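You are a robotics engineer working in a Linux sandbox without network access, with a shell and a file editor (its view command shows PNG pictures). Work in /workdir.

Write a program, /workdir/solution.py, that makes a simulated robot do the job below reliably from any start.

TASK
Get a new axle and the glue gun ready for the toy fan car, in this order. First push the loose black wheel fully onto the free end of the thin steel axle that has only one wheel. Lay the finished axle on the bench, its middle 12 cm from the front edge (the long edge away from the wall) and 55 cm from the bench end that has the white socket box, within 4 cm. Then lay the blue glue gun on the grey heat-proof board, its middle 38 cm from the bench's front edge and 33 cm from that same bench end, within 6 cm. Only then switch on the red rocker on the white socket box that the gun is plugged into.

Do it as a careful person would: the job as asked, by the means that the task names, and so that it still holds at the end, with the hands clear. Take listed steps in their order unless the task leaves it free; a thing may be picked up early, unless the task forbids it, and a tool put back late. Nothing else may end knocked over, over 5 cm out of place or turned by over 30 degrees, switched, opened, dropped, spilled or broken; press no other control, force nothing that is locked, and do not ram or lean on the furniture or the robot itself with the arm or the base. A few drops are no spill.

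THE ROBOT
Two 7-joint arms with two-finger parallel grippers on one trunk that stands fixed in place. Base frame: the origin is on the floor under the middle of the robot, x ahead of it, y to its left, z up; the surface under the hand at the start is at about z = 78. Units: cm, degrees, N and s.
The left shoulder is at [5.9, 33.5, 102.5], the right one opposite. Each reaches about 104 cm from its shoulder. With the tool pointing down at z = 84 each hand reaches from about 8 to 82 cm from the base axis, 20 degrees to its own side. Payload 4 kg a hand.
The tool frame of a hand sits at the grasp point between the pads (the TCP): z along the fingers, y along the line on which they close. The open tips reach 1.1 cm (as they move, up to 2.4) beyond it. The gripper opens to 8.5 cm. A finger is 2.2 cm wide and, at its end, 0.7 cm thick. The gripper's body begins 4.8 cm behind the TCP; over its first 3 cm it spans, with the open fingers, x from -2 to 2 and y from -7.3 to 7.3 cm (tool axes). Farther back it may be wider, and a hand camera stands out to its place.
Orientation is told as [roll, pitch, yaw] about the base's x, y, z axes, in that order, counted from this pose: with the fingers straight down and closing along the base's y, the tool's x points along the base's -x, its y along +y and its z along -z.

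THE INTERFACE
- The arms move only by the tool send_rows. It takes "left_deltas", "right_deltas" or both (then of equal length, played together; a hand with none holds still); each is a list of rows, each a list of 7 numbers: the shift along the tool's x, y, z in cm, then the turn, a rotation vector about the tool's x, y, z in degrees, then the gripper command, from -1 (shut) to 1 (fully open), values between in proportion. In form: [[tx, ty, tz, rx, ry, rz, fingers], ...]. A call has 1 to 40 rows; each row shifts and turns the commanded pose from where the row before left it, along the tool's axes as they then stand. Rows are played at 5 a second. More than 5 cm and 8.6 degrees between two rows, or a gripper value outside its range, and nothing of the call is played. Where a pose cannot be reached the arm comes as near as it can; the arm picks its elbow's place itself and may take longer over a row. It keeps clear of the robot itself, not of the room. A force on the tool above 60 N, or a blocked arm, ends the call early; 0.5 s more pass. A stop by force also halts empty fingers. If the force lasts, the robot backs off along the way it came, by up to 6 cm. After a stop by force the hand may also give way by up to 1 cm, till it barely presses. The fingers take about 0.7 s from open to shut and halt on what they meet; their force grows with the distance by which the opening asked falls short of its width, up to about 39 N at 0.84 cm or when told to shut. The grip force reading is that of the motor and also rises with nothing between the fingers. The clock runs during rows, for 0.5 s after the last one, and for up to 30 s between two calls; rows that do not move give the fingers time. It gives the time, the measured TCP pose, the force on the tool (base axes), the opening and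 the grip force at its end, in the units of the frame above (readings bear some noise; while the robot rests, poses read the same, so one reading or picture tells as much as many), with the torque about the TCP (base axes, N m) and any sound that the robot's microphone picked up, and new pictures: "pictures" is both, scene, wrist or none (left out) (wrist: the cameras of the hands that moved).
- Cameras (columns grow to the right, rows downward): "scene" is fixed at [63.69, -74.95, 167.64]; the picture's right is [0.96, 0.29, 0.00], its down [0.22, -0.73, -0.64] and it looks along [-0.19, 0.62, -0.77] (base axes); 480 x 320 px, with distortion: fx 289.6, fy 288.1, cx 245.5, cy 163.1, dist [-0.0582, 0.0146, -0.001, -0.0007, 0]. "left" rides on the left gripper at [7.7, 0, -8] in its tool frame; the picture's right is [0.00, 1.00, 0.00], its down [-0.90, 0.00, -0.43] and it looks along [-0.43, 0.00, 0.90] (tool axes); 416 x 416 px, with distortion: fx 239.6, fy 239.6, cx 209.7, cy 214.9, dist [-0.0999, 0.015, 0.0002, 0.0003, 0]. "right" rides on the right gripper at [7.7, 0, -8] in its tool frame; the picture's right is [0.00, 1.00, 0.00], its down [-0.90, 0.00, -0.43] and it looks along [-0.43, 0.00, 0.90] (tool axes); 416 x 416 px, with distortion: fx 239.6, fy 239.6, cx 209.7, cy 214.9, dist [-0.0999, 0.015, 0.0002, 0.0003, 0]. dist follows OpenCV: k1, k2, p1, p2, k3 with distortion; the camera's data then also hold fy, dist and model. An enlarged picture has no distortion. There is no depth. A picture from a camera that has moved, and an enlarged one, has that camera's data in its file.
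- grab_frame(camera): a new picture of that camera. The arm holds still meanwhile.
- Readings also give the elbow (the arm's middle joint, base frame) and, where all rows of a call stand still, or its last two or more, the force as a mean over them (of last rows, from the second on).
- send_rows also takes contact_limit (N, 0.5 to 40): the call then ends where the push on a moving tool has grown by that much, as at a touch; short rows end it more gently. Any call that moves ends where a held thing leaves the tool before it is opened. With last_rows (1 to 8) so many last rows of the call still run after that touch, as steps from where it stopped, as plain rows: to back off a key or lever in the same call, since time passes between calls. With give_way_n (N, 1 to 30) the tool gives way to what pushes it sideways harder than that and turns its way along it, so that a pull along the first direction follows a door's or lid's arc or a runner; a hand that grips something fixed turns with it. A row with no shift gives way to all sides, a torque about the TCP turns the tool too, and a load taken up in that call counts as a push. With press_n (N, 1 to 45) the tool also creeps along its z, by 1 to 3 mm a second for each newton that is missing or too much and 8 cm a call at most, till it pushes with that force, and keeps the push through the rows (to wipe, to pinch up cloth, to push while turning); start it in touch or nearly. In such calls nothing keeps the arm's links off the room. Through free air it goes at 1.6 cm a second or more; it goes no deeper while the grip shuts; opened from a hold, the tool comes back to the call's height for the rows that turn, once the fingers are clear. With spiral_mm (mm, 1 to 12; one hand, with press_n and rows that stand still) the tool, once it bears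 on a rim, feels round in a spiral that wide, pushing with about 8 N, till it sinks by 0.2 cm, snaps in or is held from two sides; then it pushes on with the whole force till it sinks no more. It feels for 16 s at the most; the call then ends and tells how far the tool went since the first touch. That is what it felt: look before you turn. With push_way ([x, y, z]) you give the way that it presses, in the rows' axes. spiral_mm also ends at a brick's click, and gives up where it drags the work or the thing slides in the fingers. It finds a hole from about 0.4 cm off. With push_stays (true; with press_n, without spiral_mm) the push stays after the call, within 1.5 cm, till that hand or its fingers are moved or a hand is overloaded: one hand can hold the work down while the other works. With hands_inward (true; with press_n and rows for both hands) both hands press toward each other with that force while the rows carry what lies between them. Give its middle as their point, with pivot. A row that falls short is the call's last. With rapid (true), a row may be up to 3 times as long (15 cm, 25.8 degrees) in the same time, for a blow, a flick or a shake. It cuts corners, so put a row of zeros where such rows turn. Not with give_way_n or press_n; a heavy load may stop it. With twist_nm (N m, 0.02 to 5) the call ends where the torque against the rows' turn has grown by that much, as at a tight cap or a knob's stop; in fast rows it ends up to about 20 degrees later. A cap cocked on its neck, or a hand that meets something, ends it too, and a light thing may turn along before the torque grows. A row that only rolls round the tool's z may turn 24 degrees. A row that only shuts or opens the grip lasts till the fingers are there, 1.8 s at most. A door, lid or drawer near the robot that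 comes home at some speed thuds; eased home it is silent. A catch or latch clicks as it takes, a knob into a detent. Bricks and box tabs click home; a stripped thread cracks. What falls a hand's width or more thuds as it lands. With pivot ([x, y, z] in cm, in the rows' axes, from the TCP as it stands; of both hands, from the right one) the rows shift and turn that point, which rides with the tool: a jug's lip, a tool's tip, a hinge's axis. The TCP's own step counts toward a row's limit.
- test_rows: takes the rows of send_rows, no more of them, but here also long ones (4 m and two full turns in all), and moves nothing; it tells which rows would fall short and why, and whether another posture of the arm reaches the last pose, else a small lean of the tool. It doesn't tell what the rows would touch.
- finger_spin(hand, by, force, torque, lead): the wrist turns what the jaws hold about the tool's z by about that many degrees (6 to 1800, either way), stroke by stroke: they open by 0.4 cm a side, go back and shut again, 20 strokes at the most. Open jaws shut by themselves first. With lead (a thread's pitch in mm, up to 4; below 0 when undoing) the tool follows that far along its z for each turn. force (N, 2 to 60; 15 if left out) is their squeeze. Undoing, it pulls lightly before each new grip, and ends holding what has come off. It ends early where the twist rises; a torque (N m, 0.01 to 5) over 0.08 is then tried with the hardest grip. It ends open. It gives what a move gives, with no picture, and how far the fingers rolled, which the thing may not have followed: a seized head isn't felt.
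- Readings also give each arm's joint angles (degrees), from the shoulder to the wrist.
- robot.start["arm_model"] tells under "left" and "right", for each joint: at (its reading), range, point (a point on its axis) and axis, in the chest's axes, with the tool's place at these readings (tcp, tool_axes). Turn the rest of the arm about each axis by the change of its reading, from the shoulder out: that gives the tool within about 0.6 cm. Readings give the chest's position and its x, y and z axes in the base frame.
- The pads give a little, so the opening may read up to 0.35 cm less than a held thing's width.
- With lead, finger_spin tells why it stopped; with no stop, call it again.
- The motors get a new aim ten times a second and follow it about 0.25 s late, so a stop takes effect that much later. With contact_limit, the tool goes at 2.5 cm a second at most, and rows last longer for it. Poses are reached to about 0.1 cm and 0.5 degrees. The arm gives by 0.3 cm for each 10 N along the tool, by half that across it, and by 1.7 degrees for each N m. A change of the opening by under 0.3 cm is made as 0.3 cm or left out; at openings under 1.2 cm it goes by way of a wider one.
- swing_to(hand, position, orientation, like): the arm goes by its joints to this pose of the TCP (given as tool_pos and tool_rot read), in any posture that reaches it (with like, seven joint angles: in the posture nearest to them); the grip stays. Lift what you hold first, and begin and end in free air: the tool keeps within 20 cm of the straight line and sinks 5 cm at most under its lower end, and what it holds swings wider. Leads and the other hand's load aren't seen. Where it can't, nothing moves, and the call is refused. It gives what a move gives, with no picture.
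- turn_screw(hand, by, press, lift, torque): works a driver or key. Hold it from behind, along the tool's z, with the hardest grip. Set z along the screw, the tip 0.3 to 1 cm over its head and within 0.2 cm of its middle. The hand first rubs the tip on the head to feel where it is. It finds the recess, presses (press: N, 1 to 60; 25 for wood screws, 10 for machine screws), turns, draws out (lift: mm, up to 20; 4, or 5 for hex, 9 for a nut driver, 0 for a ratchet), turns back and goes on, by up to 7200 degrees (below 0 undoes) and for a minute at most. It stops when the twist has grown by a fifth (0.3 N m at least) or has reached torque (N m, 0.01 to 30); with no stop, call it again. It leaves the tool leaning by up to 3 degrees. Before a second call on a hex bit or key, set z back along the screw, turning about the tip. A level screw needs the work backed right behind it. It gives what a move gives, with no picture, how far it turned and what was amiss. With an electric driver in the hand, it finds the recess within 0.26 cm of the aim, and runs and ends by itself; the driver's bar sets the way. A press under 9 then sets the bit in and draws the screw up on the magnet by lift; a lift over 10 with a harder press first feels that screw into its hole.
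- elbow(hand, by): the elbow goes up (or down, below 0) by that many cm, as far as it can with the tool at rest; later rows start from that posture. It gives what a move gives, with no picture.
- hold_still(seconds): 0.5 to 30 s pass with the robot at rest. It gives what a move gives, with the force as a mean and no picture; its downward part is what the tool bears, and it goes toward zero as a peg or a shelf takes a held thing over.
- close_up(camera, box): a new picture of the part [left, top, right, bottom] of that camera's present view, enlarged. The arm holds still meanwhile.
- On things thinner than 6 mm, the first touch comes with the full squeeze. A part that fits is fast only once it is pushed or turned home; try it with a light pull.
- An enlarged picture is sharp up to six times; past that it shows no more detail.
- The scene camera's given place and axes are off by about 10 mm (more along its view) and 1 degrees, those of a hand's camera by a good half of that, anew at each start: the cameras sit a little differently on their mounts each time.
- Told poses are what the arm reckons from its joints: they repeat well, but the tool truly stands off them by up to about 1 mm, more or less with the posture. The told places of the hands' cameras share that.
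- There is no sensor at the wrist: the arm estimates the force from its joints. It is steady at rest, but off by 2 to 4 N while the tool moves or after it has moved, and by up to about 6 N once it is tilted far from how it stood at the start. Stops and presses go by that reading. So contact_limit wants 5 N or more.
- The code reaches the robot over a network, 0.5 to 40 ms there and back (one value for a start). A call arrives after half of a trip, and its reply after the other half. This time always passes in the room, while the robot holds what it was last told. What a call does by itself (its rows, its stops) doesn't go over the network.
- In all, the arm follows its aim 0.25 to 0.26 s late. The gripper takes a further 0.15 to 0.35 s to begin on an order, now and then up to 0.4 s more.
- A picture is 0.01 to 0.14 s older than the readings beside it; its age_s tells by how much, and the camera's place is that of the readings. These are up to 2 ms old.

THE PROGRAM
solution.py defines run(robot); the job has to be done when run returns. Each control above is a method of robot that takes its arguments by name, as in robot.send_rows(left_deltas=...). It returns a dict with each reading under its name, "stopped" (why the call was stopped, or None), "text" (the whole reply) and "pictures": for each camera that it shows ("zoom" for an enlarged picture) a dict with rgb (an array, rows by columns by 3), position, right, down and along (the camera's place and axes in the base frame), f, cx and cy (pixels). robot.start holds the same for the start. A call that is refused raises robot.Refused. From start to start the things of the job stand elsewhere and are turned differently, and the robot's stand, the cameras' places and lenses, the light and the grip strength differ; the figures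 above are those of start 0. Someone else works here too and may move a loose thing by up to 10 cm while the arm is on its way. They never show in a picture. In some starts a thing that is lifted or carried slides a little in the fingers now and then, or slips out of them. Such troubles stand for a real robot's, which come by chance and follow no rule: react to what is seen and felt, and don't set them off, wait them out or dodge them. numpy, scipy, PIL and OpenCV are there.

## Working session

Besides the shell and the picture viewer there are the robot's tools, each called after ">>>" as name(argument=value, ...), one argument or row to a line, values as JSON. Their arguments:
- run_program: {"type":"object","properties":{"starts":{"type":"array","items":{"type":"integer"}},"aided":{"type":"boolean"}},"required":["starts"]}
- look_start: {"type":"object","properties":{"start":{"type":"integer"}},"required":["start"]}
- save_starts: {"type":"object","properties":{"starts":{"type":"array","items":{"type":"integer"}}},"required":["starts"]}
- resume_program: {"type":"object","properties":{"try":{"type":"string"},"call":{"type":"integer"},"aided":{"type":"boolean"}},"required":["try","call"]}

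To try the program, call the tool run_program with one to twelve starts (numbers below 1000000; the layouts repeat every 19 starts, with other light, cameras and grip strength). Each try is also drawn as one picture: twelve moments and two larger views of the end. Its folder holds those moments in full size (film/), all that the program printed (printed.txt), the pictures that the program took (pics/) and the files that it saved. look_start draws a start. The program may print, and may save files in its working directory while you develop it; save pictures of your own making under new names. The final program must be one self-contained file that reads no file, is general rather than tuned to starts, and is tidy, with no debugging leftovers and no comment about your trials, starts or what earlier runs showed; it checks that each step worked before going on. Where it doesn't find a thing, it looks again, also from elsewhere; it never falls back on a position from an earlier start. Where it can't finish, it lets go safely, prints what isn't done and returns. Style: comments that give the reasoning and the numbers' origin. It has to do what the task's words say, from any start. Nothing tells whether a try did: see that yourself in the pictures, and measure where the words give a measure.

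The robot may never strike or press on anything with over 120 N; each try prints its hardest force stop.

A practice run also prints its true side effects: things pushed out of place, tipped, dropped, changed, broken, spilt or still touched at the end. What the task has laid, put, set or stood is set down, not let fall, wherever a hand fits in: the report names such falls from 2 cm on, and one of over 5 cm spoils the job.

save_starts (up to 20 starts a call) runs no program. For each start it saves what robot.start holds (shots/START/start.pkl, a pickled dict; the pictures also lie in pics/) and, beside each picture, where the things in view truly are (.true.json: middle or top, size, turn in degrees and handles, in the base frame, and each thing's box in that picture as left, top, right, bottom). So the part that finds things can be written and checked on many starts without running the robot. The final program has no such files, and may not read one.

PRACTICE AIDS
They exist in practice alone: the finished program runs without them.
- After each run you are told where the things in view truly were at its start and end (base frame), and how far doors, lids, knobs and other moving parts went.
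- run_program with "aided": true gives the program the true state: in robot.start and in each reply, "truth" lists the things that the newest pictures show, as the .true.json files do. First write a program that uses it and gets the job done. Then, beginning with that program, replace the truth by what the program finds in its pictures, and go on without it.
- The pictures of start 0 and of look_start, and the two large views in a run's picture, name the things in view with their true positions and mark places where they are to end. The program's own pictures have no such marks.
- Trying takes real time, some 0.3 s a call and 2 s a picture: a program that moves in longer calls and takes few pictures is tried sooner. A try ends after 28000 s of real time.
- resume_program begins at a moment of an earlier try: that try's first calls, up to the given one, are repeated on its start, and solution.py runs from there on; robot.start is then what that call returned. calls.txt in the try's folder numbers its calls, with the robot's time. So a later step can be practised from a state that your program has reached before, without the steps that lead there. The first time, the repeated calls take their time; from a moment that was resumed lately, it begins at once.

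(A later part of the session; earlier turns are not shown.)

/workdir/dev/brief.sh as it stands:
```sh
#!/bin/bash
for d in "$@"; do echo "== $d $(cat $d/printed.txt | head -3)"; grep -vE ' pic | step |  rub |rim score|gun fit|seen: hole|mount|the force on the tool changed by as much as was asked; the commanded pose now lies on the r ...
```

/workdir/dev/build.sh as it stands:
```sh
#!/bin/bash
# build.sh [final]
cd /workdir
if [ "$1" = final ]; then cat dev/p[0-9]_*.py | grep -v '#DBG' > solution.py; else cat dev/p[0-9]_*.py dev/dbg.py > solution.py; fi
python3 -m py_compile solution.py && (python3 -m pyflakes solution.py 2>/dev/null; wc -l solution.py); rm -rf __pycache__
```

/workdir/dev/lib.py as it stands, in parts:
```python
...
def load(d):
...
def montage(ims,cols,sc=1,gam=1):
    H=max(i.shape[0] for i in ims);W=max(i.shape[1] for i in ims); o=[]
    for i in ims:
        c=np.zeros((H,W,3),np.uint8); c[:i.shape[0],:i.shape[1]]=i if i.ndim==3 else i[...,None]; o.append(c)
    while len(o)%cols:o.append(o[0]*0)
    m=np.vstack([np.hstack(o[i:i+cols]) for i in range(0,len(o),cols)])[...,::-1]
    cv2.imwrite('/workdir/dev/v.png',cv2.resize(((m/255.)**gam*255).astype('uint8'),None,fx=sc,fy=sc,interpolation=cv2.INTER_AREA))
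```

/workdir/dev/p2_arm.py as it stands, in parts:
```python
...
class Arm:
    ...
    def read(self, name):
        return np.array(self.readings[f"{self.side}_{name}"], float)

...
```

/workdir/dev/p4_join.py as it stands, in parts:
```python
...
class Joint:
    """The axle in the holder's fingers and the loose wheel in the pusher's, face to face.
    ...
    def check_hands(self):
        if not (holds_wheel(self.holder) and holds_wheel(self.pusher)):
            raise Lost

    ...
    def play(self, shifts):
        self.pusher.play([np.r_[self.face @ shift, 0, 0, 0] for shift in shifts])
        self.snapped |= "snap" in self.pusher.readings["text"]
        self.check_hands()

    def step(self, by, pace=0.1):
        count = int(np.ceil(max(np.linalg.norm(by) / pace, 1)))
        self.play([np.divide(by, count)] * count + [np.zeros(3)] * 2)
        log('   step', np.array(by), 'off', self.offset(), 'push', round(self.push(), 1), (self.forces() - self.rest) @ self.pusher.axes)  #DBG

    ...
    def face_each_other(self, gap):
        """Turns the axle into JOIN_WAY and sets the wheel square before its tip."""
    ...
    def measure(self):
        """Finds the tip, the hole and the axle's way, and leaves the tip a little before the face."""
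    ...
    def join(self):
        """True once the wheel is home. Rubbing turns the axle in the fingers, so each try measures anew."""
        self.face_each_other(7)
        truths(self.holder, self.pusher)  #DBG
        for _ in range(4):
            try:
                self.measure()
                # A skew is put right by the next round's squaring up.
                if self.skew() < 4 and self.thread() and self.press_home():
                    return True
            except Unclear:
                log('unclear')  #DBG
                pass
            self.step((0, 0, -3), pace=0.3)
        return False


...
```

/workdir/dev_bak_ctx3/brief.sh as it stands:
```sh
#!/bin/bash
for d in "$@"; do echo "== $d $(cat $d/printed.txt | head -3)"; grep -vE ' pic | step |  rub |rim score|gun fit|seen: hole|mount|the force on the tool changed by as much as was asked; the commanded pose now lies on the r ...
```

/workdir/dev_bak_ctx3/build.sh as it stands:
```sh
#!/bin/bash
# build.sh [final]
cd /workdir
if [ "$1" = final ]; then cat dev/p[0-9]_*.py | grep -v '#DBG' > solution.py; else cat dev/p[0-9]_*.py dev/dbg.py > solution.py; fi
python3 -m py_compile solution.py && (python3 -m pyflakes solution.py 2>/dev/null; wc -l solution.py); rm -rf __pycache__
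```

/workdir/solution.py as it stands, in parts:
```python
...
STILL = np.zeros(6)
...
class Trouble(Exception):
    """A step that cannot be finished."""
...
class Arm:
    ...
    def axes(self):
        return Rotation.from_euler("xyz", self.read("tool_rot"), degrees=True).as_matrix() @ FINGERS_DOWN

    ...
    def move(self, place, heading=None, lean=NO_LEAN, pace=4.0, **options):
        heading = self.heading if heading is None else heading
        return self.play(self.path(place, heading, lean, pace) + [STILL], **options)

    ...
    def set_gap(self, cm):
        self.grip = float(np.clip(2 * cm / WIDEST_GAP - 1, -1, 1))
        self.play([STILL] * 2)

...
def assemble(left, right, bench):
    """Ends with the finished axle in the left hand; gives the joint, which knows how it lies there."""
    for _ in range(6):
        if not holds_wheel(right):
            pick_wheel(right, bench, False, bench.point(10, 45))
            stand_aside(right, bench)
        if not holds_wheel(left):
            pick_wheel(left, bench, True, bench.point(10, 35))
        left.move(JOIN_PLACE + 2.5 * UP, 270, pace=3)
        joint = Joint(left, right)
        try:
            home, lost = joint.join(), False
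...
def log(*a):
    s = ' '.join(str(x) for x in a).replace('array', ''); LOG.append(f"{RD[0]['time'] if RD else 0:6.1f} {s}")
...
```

```bash
cd /workdir && cat > dev/t_rub.py <<'EOF'
import sys,re,numpy as np,matplotlib
matplotlib.use('Agg')
import matplotlib.pyplot as plt
EOF
python3 dev/t_rub.py 2>&1 | tail -1
awk '/touched/{n++} n==1' runs/023_start143/log.txt | grep -E 'step|rub' | sed -E 's/ +/ /g' | cut -c1-95 | sed -n '2,22p;34,38p'
```

```text
ModuleNotFoundError: No module named 'matplotlib'
 132.9 step [ 0.04 -0.56 0.31] off [-0.03 -0.01 0.34] push 0.1 [-0.32 0.85 0.13]
 134.3 step [-0.01 -0. 0.12] off [-0.01 0.01 0.2 ] push 0.4 [0.06 0.1 0.41]
 135.6 step [-0. 0. 0.12] off [-0.02 0.02 0.09] push 0.3 [0.38 0.4 0.28]
 136.9 step [-0.01 0. 0.12] off [-0.05 0.02 0.03] push 0.7 [0.55 0.25 0.7 ]
 138.3 step [-0.02 0. 0.12] off [-0.03 0.03 0. ] push 3.1 [ 0.25 -0.04 3.07]
 140.1 rub [-0.07 0.04 0. ] [ 0. -0. 0.02] 2.4
 141.8 rub [ 0.07 -0.04 0. ] [0.06 0.04 0.02] 2.4
 143.6 rub [-0.08 0.05 0. ] [0.07 0. 0.02] 1.4
 145.3 rub [ 0.09 -0.05 0. ] [ 0.08 -0.01 0.03] 1.4
 147.0 rub [-0.09 0.05 0. ] [ 0.02 -0. 0.02] 2.7
 148.8 rub [ 0.1 -0.06 0. ] [0.06 0.02 0.03] 2.4
 150.5 rub [-0.11 0.06 0. ] [ 0.05 -0.08 0.05] 1.7
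 152.3 rub [ 0.11 -0.07 0. ] [0.01 0.09 0.03] 1.8
 154.0 rub [-0.12 0.07 0. ] [ 0.02 -0.16 -0.04] 1.0
 155.8 rub [ 0.13 -0.07 0. ] [0. 0.1 0.04] 2.8
 157.5 rub [-0.14 0.08 0. ] [ 0.09 -0.02 0.02] 2.5
 159.3 rub [ 0.14 -0.08 0. ] [0.03 0.09 0.04] 2.7
 161.0 rub [-0.15 0.09 0. ] [ 0.15 -0.07 0.01] 2.6
 162.8 rub [ 0.16 -0.09 0. ] [0.01 0.1 0.02] 3.3
 164.5 rub [-0.16 0.09 0. ] [ 0.11 -0.08 0.02] 1.3
 166.2 rub [ 0.17 -0.1 0. ] [-0.15 0.15 0.04] 2.2
 187.2 rub [ 0.25 -0.15 0. ] [-0.09 0.24 0.02] 2.4
 189.1 step [-0.18 -0.07 0.4 ] off [-0.14 0.25 0.01] push 5.7 [-0.04 -0.13 5.72]
 192.1 step [ 0 0 -3] off [0.08 0.2 2.52] push -1.0 [ 0.69 0.2 -0.98]
 194.8 step [-1.26 0.53 0.85] off [ 1.24 -0.46 2.14] push -0.8 [ 0.75 0.15 -0.83]
 196.9 step [1.3 0.1 1.22] off [ 0.03 -0.57 1.02] push -0.1 [ 0.7 0.7 -0.11]
```

```bash
cd /workdir && python3 - <<'EOF'
exec(open('dev/lib.py').read())
ims=[]
for r in ('023_start140','023_start150','023_start149'):
    L=pickle.load(open(f'runs/{r}/data.pkl','rb'))
    ims.append([p for p in L if p['tag']=='r'][-1]['rgb'])
montage(ims,3,1.1)
EOF
```

```text
(no output)
```

View /workdir/dev/v.png

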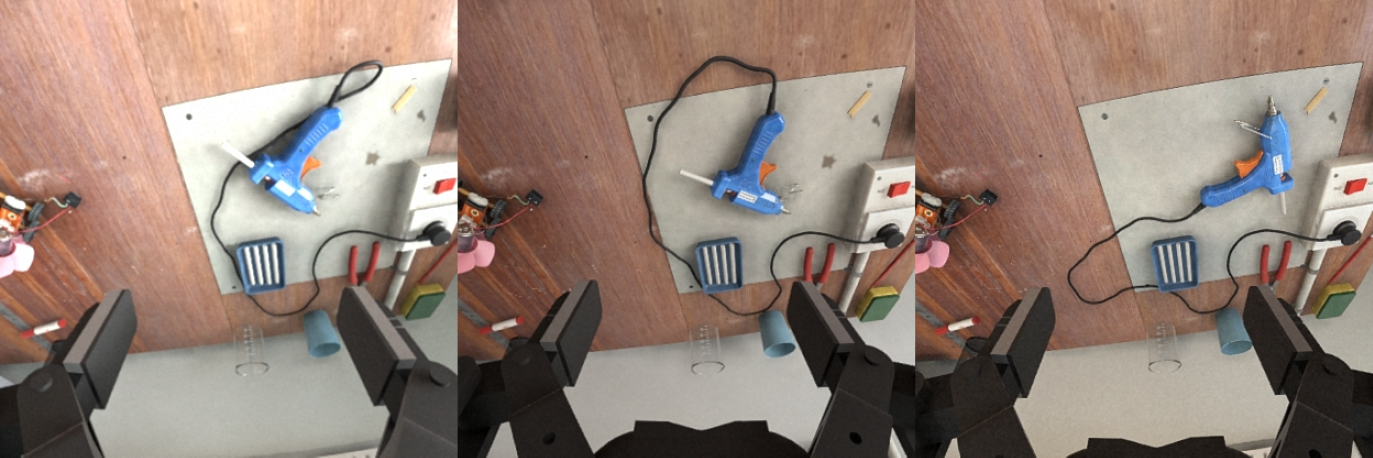

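```bash
cd /workdir && sed -i 's/        for _ in range(4):\n            try:/X/' dev/p4_join.py && python3 - <<'EOF'
p='/workdir/dev/p4_join.py'; s=open(p).read()
s=s.replace('''        for _ in range(4):
            try:''','''        for _ in range(6):
            try:''')
open(p,'w').write(s)
EOF
cat > dev/inject2.py <<'EOF'


import os
CASE = int(os.getcwd().split('start')[-1]) % 4
ONCE = []
def fling(arm):
    arm.grip = 0.3; arm.play([STILL] * 3); arm.move(arm.place - 2.5 * arm.axes[:, 2], lean=arm.lean, pace=2); arm.set_gap(0); log('INJECT', CASE, arm.side, arm.gap)
_join, _ease, _lay = Joint.join, Joint.ease, lay_axle
def join(self):
    if CASE == 0 and not ONCE:
        ONCE.append(1); self.face_each_other(7); self.measure(); self.step((0, 0, -3), pace=0.3); log('INJECT fail'); return False
    return _join(self)
def ease(self, force):
    r = _ease(self, force)
    if CASE in (2, 3) and self.snapped and not ONCE:
        ONCE.append(1); _ease(self, 0); fling(self.holder if CASE == 2 else self.pusher); self.check_hands()
    return r
Joint.join, Joint.ease = join, ease
def lay_axle(arm, bench, centre, along):
    if CASE == 1 and not ONCE:
        ONCE.append(1); arm.move(arm.place + (-1, -5, 1), 270, arm.lean / 2); fling(arm)
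    _lay(arm, bench, centre, along)
def move_gun(arm, bench, rocker): raise Trouble('harness end')
EOF
dev/build.sh && cat dev/inject2.py >> solution.py
```

```text
1254 solution.py
```

>>> run_program(
  starts=[0,1,2,3],
  aided=true,
)

```text
start 0: the program ran to its end; ended at 393 s after 208 calls; force stops 0; side effects: none; picture: runs/024_start0/film.png
truly, at the start (base frame, cm): big wheel set middle [34.8, 5.0, 79.8], turned -90.0 degrees; bench front strip top [34.0, -35.0, 78.0], turned -90.0 degrees; hot glue gun middle [75.0, -30.2, 79.3], turned -39.0 degrees; grey heat-proof board top [59.0, 7.0, 78.0], turned -90.0 degrees; red socket switch middle [64.4, 25.0, 81.3], turned to -11.0 degrees (shut -11.0, open 11.0); lolly stick offcut middle [52.5, 18.0, 78.1], turned -40.0 degrees; offcut tin middle [53.5, 31.0, 79.4], turned -84.0 degrees; lolly stick offcut middle [54.5, 29.5, 78.2], turned -120.0 degrees; big pull-off wheel middle [29.0, -7.0, 78.5], turned -90.0 degrees; lolly stick offcut middle [52.2, 33.0, 78.2], turned -70.0 degrees; lolly stick offcut middle [55.0, 32.5, 78.2], turned -85.0 degrees; glue gun plug middle [72.0, 24.3, 82.4], turned 0.0 degrees
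truly, at the end (base frame, cm): big wheel set middle [32.6, -14.6, 79.8], turned -180.0 degrees; bench front strip top [34.0, -35.0, 78.0], turned -90.0 degrees; hot glue gun middle [75.0, -30.2, 79.3], turned -39.0 degrees; grey heat-proof board top [59.0, 7.0, 78.0], turned -90.0 degrees; red socket switch middle [64.4, 25.0, 81.3], turned to -11.0 degrees (shut -11.0, open 11.0); big pull-off wheel middle [32.6, -18.0, 79.8], turned -180.0 degrees; battery clip middle [55.3, -35.1, 80.6], turned -139.0 degrees; black and grey motor wire middle [57.8, -34.9, 82.8]; offcut tin middle [53.5, 31.0, 79.4], turned -84.0 degrees; fan car middle [57.4, -38.3, 82.0], turned -139.0 degrees; front car wheels middle [55.4, -36.3, 79.4], turned to -0.1 degrees (shut 0.0, open 360.0); red motor wire middle [58.7, -33.3, 81.0]; wired switch rocker middle [57.6, -28.0, 79.3], turned to -12.0 degrees (shut -12.0, open 12.0); lolly stick middle [35.0, -55.0, 78.1], turned -90.0 degrees; pink car propeller middle [61.0, -40.9, 83.1], turned to -0.0 degrees (shut 0.0, open 360.0); wired rocker switch middle [57.7, -28.2, 78.7], turned -151.0 degrees
truly, parts that move: red socket switch turns from -11 (shut) to 11 (open) degrees: -11 at the start, -11 to -11 on the way, -11 at the end; front car wheels turns from 0 (shut) to 360 (open) degrees: -0.1 at the start, -0.1 to -0.1 on the way, -0.1 at the end; wired switch rocker turns from -12 (shut) to 12 (open) degrees: -12 at the start, -12 to -12 on the way, -12 at the end; pink car propeller turns from 0 (shut) to 360 (open) degrees: -0 at the start, -0 to -0 on the way, -0 at the end; rear car wheels turns from 0 (shut) to 360 (open) degrees: -0.1 at the start, -0.1 to -0.1 on the way, -0.1 at the end; loaded glue stick slides from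 0 (shut) to 74 (open) mm: 0 at the start, 0 to 0 on the way, 0 at the end
Stopped, because harness end. Not done: lay the glue gun on the board; switch the socket on.

start 1: the program ran to its end; ended at 321 s after 171 calls; force stops 0; side effects: none; picture: runs/024_start1/film.png
truly, at the start (base frame, cm): big wheel set middle [34.8, 5.0, 79.8], turned -90.0 degrees; bench front strip top [34.0, -35.0, 78.0], turned -90.0 degrees; hot glue gun middle [78.1, -25.7, 79.3], turned 91.0 degrees; grey heat-proof board top [59.0, 7.0, 78.0], turned -90.0 degrees; red socket switch middle [64.4, 25.0, 81.3], turned to -11.0 degrees (shut -11.0, open 11.0); big pull-off wheel middle [29.0, -7.0, 78.5], turned -90.0 degrees; wired switch rocker middle [57.6, -28.0, 79.3], turned to -12.0 degrees (shut -12.0, open 12.0); wired rocker switch middle [57.7, -28.2, 78.7], turned -151.0 degrees; red motor wire middle [58.7, -33.4, 81.0]; battery clip middle [55.2, -35.1, 80.6], turned -139.0 degrees; fan car middle [57.4, -38.3, 82.0], turned -139.0 degrees; front car wheels middle [55.4, -36.3, 79.4], turned to -0.1 degrees (shut 0.0, open 360.0); lolly stick offcut middle [52.5, 18.0, 78.1], turned -40.0 degrees; pink car propeller middle [61.0, -40.9, 83.1], turned to -0.0 degrees (shut 0.0, open 360.0); rear car wheels middle [58.4, -38.9, 79.8], turned to -0.1 degrees (shut 0.0, open 360.0)
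truly, at the end (base frame, cm): big wheel set middle [32.9, -15.3, 79.8], turned 1.0 degrees; bench front strip top [34.0, -35.0, 78.0], turned -90.0 degrees; hot glue gun middle [78.1, -25.7, 79.3], turned 91.0 degrees; grey heat-proof board top [59.0, 7.0, 78.0], turned -90.0 degrees; red socket switch middle [64.4, 25.0, 81.3], turned to -11.0 degrees (shut -11.0, open 11.0); big pull-off wheel middle [32.8, -11.9, 79.8], turned -179.0 degrees; battery clip middle [55.2, -35.1, 80.6], turned -139.0 degrees; black and grey motor wire middle [57.8, -34.9, 82.8]; lolly stick offcut middle [52.2, 32.9, 78.2], turned -70.0 degrees; offcut tin middle [53.5, 31.0, 79.4], turned -84.0 degrees; fan car middle [57.4, -38.3, 82.0], turned -139.0 degrees; front car wheels middle [55.4, -36.3, 79.4], turned to -0.1 degrees (shut 0.0, open 360.0); lolly stick offcut middle [54.5, 29.4, 78.2], turned -120.0 degrees; lolly stick offcut middle [55.0, 32.4, 78.2], turned -85.0 degrees; red motor wire middle [58.7, -33.4, 81.0]; wired switch rocker middle [57.6, -28.0, 79.3], turned to -12.0 degrees (shut -12.0, open 12.0)
truly, parts that move: red socket switch turns from -11 (shut) to 11 (open) degrees: -11 at the start, -11 to -11 on the way, -11 at the end; wired switch rocker turns from -12 (shut) to 12 (open) degrees: -12 at the start, -12 to -12 on the way, -12 at the end; front car wheels turns from 0 (shut) to 360 (open) degrees: -0.1 at the start, -0.1 to -0.1 on the way, -0.1 at the end; pink car propeller turns from 0 (shut) to 360 (open) degrees: -0 at the start, -0 to -0 on the way, -0 at the end; rear car wheels turns from 0 (shut) to 360 (open) degrees: -0.1 at the start, -0.1 to -0.1 on the way, -0.1 at the end
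Stopped, because harness end. Not done: lay the glue gun on the board; switch the socket on.

start 2: the program ran to its end; ended at 270 s after 122 calls; force stops 0; side effects: none; picture: runs/024_start2/film.png
truly, at the start (base frame, cm): big wheel set middle [34.8, 10.0, 79.8], turned -90.0 degrees; bench front strip top [34.0, -30.0, 78.0], turned -90.0 degrees; hot glue gun middle [77.6, -12.8, 79.3], turned -171.0 degrees; grey heat-proof board top [59.0, 12.0, 78.0], turned -90.0 degrees; red socket switch middle [64.4, 30.0, 81.3], turned to -11.0 degrees (shut -11.0, open 11.0); big pull-off wheel middle [29.0, -2.0, 78.5], turned -90.0 degrees; wired switch rocker middle [57.6, -23.0, 79.3], turned to -12.0 degrees (shut -12.0, open 12.0); wired rocker switch middle [57.7, -23.2, 78.7], turned -151.0 degrees; black and grey motor wire middle [57.8, -29.9, 82.8]; red motor wire middle [58.7, -28.4, 81.0]; battery clip middle [55.2, -30.1, 80.6], turned -139.0 degrees; front car wheels middle [55.4, -31.3, 79.4], turned to -0.1 degrees (shut 0.0, open 360.0); fan car middle [57.4, -33.3, 82.0], turned -139.0 degrees; glue gun wire stand middle [73.0, -10.5, 79.4], turned to 0.0 degrees (shut -18.0, open 50.0); rear car wheels middle [58.4, -33.9, 79.8], turned to -0.1 degrees (shut 0.0, open 360.0); pink car propeller middle [61.0, -35.9, 83.1], turned to -0.0 degrees (shut 0.0, open 360.0)
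truly, at the end (base frame, cm): big wheel set middle [33.0, -10.0, 79.8], turned 0.0 degrees; bench front strip top [34.0, -30.0, 78.0], turned -90.0 degrees; hot glue gun middle [77.6, -12.8, 79.3], turned -171.0 degrees; grey heat-proof board top [59.0, 12.0, 78.0], turned -90.0 degrees; red socket switch middle [64.4, 30.0, 81.3], turned to -11.0 degrees (shut -11.0, open 11.0); battery clip middle [55.2, -30.1, 80.6], turned -139.0 degrees; black and grey motor wire middle [57.8, -29.9, 82.8]; lolly stick middle [35.0, -50.0, 78.1], turned -90.0 degrees; offcut tin middle [53.5, 36.0, 79.4], turned -84.0 degrees; fan car middle [57.4, -33.3, 82.0], turned -139.0 degrees; lolly stick offcut middle [52.2, 37.9, 78.2], turned -70.0 degrees; lolly stick middle [40.0, -50.0, 78.1], turned -90.0 degrees; front car wheels middle [55.4, -31.3, 79.4], turned to -0.1 degrees (shut 0.0, open 360.0); lolly stick offcut middle [54.5, 34.4, 78.2], turned -120.0 degrees; lolly stick offcut middle [52.5, 23.0, 78.1], turned -40.0 degrees; red motor wire middle [58.7, -28.4, 81.0]
truly, parts that move: red socket switch turns from -11 (shut) to 11 (open) degrees: -11 at the start, -11 to -11 on the way, -11 at the end; wired switch rocker turns from -12 (shut) to 12 (open) degrees: -12 at the start, -12 to -12 on the way, -12 at the end; front car wheels turns from 0 (shut) to 360 (open) degrees: -0.1 at the start, -0.1 to -0.1 on the way, -0.1 at the end; glue gun wire stand turns from -18 (shut) to 50 (open) degrees: 0 at the start, 0 to 0 on the way, 0 at the end; rear car wheels turns from 0 (shut) to 360 (open) degrees: -0.1 at the start, -0.1 to -0.1 on the way, -0.1 at the end; pink car propeller turns from 0 (shut) to 360 (open) degrees: -0 at the start, -0 to -0 on the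 way, -0 at the end
Stopped, because harness end. Not done: lay the glue gun on the board; switch the socket on.

start 3: the program ran to its end; ended at 212 s after 111 calls; force stops 0; side effects: none; picture: runs/024_start3/film.png
truly, at the start (base frame, cm): big wheel set middle [39.8, 10.0, 79.8], turned -90.0 degrees; bench front strip top [39.0, -30.0, 78.0], turned -90.0 degrees; hot glue gun middle [77.0, -19.9, 79.3], turned 179.0 degrees; grey heat-proof board top [64.0, 12.0, 78.0], turned -90.0 degrees; red socket switch middle [69.4, 30.0, 81.3], turned to -11.0 degrees (shut -11.0, open 11.0); big pull-off wheel middle [34.0, -2.0, 78.5], turned -90.0 degrees; battery clip middle [60.2, -30.1, 80.6], turned -139.0 degrees; wired switch rocker middle [62.6, -23.0, 79.3], turned to -12.0 degrees (shut -12.0, open 12.0); lolly stick offcut middle [57.5, 23.0, 78.1], turned -40.0 degrees; wired rocker switch middle [62.7, -23.2, 78.7], turned -151.0 degrees; red motor wire middle [63.7, -28.4, 81.0]; front car wheels middle [60.4, -31.3, 79.4], turned to -0.1 degrees (shut 0.0, open 360.0); fan car middle [62.4, -33.3, 82.0], turned -139.0 degrees; offcut tin middle [58.5, 36.0, 79.4], turned -84.0 degrees; lolly stick offcut middle [59.5, 34.4, 78.2], turned -120.0 degrees; lolly stick offcut middle [57.2, 37.9, 78.2], turned -70.0 degrees
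truly, at the end (base frame, cm): big wheel set middle [38.0, -9.6, 79.8], turned -180.0 degrees; bench front strip top [39.0, -30.0, 78.0], turned -90.0 degrees; hot glue gun middle [77.0, -19.9, 79.3], turned 179.0 degrees; grey heat-proof board top [64.0, 12.0, 78.0], turned -90.0 degrees; red socket switch middle [69.4, 30.0, 81.3], turned to -11.0 degrees (shut -11.0, open 11.0); big pull-off wheel middle [38.0, -13.0, 79.8], turned -180.0 degrees; lolly stick middle [40.0, -50.0, 78.1], turned -90.0 degrees; lolly stick middle [45.0, -50.0, 78.1], turned -90.0 degrees; battery clip middle [60.2, -30.1, 80.6], turned -139.0 degrees; lolly stick offcut middle [57.2, 37.9, 78.2], turned -70.0 degrees; black and grey motor wire middle [62.8, -29.9, 82.8]; offcut tin middle [58.5, 36.0, 79.4], turned -84.0 degrees; front car wheels middle [60.4, -31.3, 79.4], turned to -0.1 degrees (shut 0.0, open 360.0); fan car middle [62.4, -33.3, 82.0], turned -139.0 degrees; lolly stick offcut middle [57.5, 23.0, 78.1], turned -40.0 degrees; lolly stick offcut middle [59.5, 34.4, 78.2], turned -120.0 degrees
truly, parts that move: red socket switch turns from -11 (shut) to 11 (open) degrees: -11 at the start, -11 to -11 on the way, -11 at the end; wired switch rocker turns from -12 (shut) to 12 (open) degrees: -12 at the start, -12 to -12 on the way, -12 at the end; front car wheels turns from 0 (shut) to 360 (open) degrees: -0.1 at the start, -0.1 to -0.1 on the way, -0.1 at the end; rear car wheels turns from 0 (shut) to 360 (open) degrees: -0.1 at the start, -0.1 to -0.1 on the way, -0.1 at the end; pink car propeller turns from 0 (shut) to 360 (open) degrees: -0 at the start, -0 to -0 on the way, -0 at the end; glue gun wire stand turns from -18 (shut) to 50 (open) degrees: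 0 at the start, 0 to 0 on the way, 0 at the end
Stopped, because harness end. Not done: lay the glue gun on the board; switch the socket on.
```

```bash
cd /workdir && for d in runs/024*; do dev/brief.sh $d | sed -n '1p;/INJECT/,$p' | grep -vE 'misfit|TRUE|touched|threaded' | cut -c1-110; done
```

```text
== runs/024_start0 Stopped, because harness end. Not done: lay the glue gun on the board; switch the socket on
 130.5 INJECT fail
 175.6 wheel [ 33.39 -32.73 78.5 ] (([ 33.45, -32.7 , 78.5 ]), ([0., 0., 1.]), False)
 203.4 wheel [34.01 23.35 79.8 ] (([33.97, 23.36, 79.8 ]), ([-0., -1., 0.]), True)
 341.4 ! right ['heard: snap']
 351.5 pulled [-0.04 -0. -0.52] -4.5 True
 369.3 laid [ 0.02 -0.02 0.02] 3.56 True
 375.1 axle [ 32.64 -11.49 79.8 ] (([ 32.64, -17.79, 79.8 ]), 6.30)
== runs/024_start1 Stopped, because harness end. Not done: lay the glue gun on the board; switch the socket on
 253.2 INJECT 1 left 0.0
 253.2 laid [3.05 9.48 5.26] 0.0 False
 258.2 axle [36.03 -9.67 79.8 ] False
 278.5 wheel [36. -9.63 79.8 ] (([36. , -9.64, 79.8 ]), ([0., 1., 0.]), True)
 298.1 laid [-0.05 -0.07 0.07] 3.56 True
 303.2 axle [ 32.92 -11.95 79.8 ] (([ 33.03, -18.3 , 79.8 ]), 6.35)
== runs/024_start2 Stopped, because harness end. Not done: lay the glue gun on the board; switch the socket on
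 165.9 INJECT 2 left 0.0
 165.9 LOST 0.0 3.6
 166.8 ! left ['STOP
 190.9 laid [ 1.05 38.58 26.92] 0.0 False
 206.1 axle [36.85 -4.34 79.8 ] False
 227.0 wheel [36.91 -4.25 79.8 ] (([36.94, -4.28, 79.8 ]), ([-0.01, 1. , 0. ]), True)
 247.0 laid [0.02 0.02 0.05] 3.55 True
 252.3 axle [33.07 -6.63 79.8 ] (([ 33.11, -13.02, 79.8 ]), 6.38)
== runs/024_start3 Stopped, because harness end. Not done: lay the glue gun on the board; switch the socket on
 177.2 INJECT 3 right 0.0
 177.2 LOST 3.55 0.0
 189.8 laid [-0.05 0.07 0.06] 3.55 True
 194.9 axle [37.88 -6.62 79.8 ] (([ 37.9 , -12.97, 79.8 ]), 6.34)
```

```bash
cd /workdir && grep -A1 LOST runs/024_start2/log.txt | cut -c1-200; python3 - <<'EOF'
import glob,re,collections
ok=[];fail=0;direct=0
for f in sorted(glob.glob('runs/01[89]*/log.txt')+glob.glob('runs/02[0134]*/log.txt')):
    L=[l for l in open(f) if re.search('touched|threaded|pulled',l)]
    for a,b in zip(L,L[1:]):
        if 'touched' in a:
            if 'pulled' in b: direct+=1
            elif 'threaded' in b:
                z=float(b[b.index('[')+1:b.index(']')].split()[2]); r=float(b.split()[-1])
                if z<-0.2: ok.append(r)
                else: fail+=1
print(direct,fail,sorted(ok))
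EOF
```

```text
 165.9 LOST 0.0 3.6
 166.8    ! left ['stopped in row 2 (left hand): the held thing left the tool; the commanded pose is now the measured one']
9 10 [0.08, 0.08, 0.08, 0.08, 0.08, 0.08, 0.08, 0.08, 0.09, 0.09, 0.09, 0.1, 0.1, 0.1, 0.1, 0.11, 0.11, 0.11, 0.12, 0.12, 0.12, 0.12, 0.14, 0.14, 0.15, 0.15, 0.16, 0.16, 0.16, 0.17, 0.19]
```

```bash
cd /workdir && grep -h '! left' runs/019_start130/log.txt runs/019_start133/log.txt | grep -v 'force on the tool changed' | cut -c1-260; grep -h '!' runs/02[0-4]*/log.txt | grep -vE 'force on the tool changed|heard|held thing left' | cut -c1-200
```

```text
 329.3    ! left ['stopped in row 19 (left hand): the arm was blocked (hand on the other arm); the commanded pose is now the measured one']
 340.8    ! left ['stopped in row 19 (left hand): the arm was blocked (hand on the other arm); the commanded pose is now the measured one']
 206.6    ! left ['stopped in row 19 (left hand): the arm was blocked (hand on the other arm); the commanded pose is now the measured one']
 217.9    ! left ['stopped in row 19 (left hand): the arm was blocked (hand on the other arm); the commanded pose is now the measured one']
 102.6    ! right ['right hand out of reach, approached as far as the arm can: row 5 (row 5: joint 4 at its end (1 is at the shoulder); short by 1.0 cm and 3.0 degrees)']
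```

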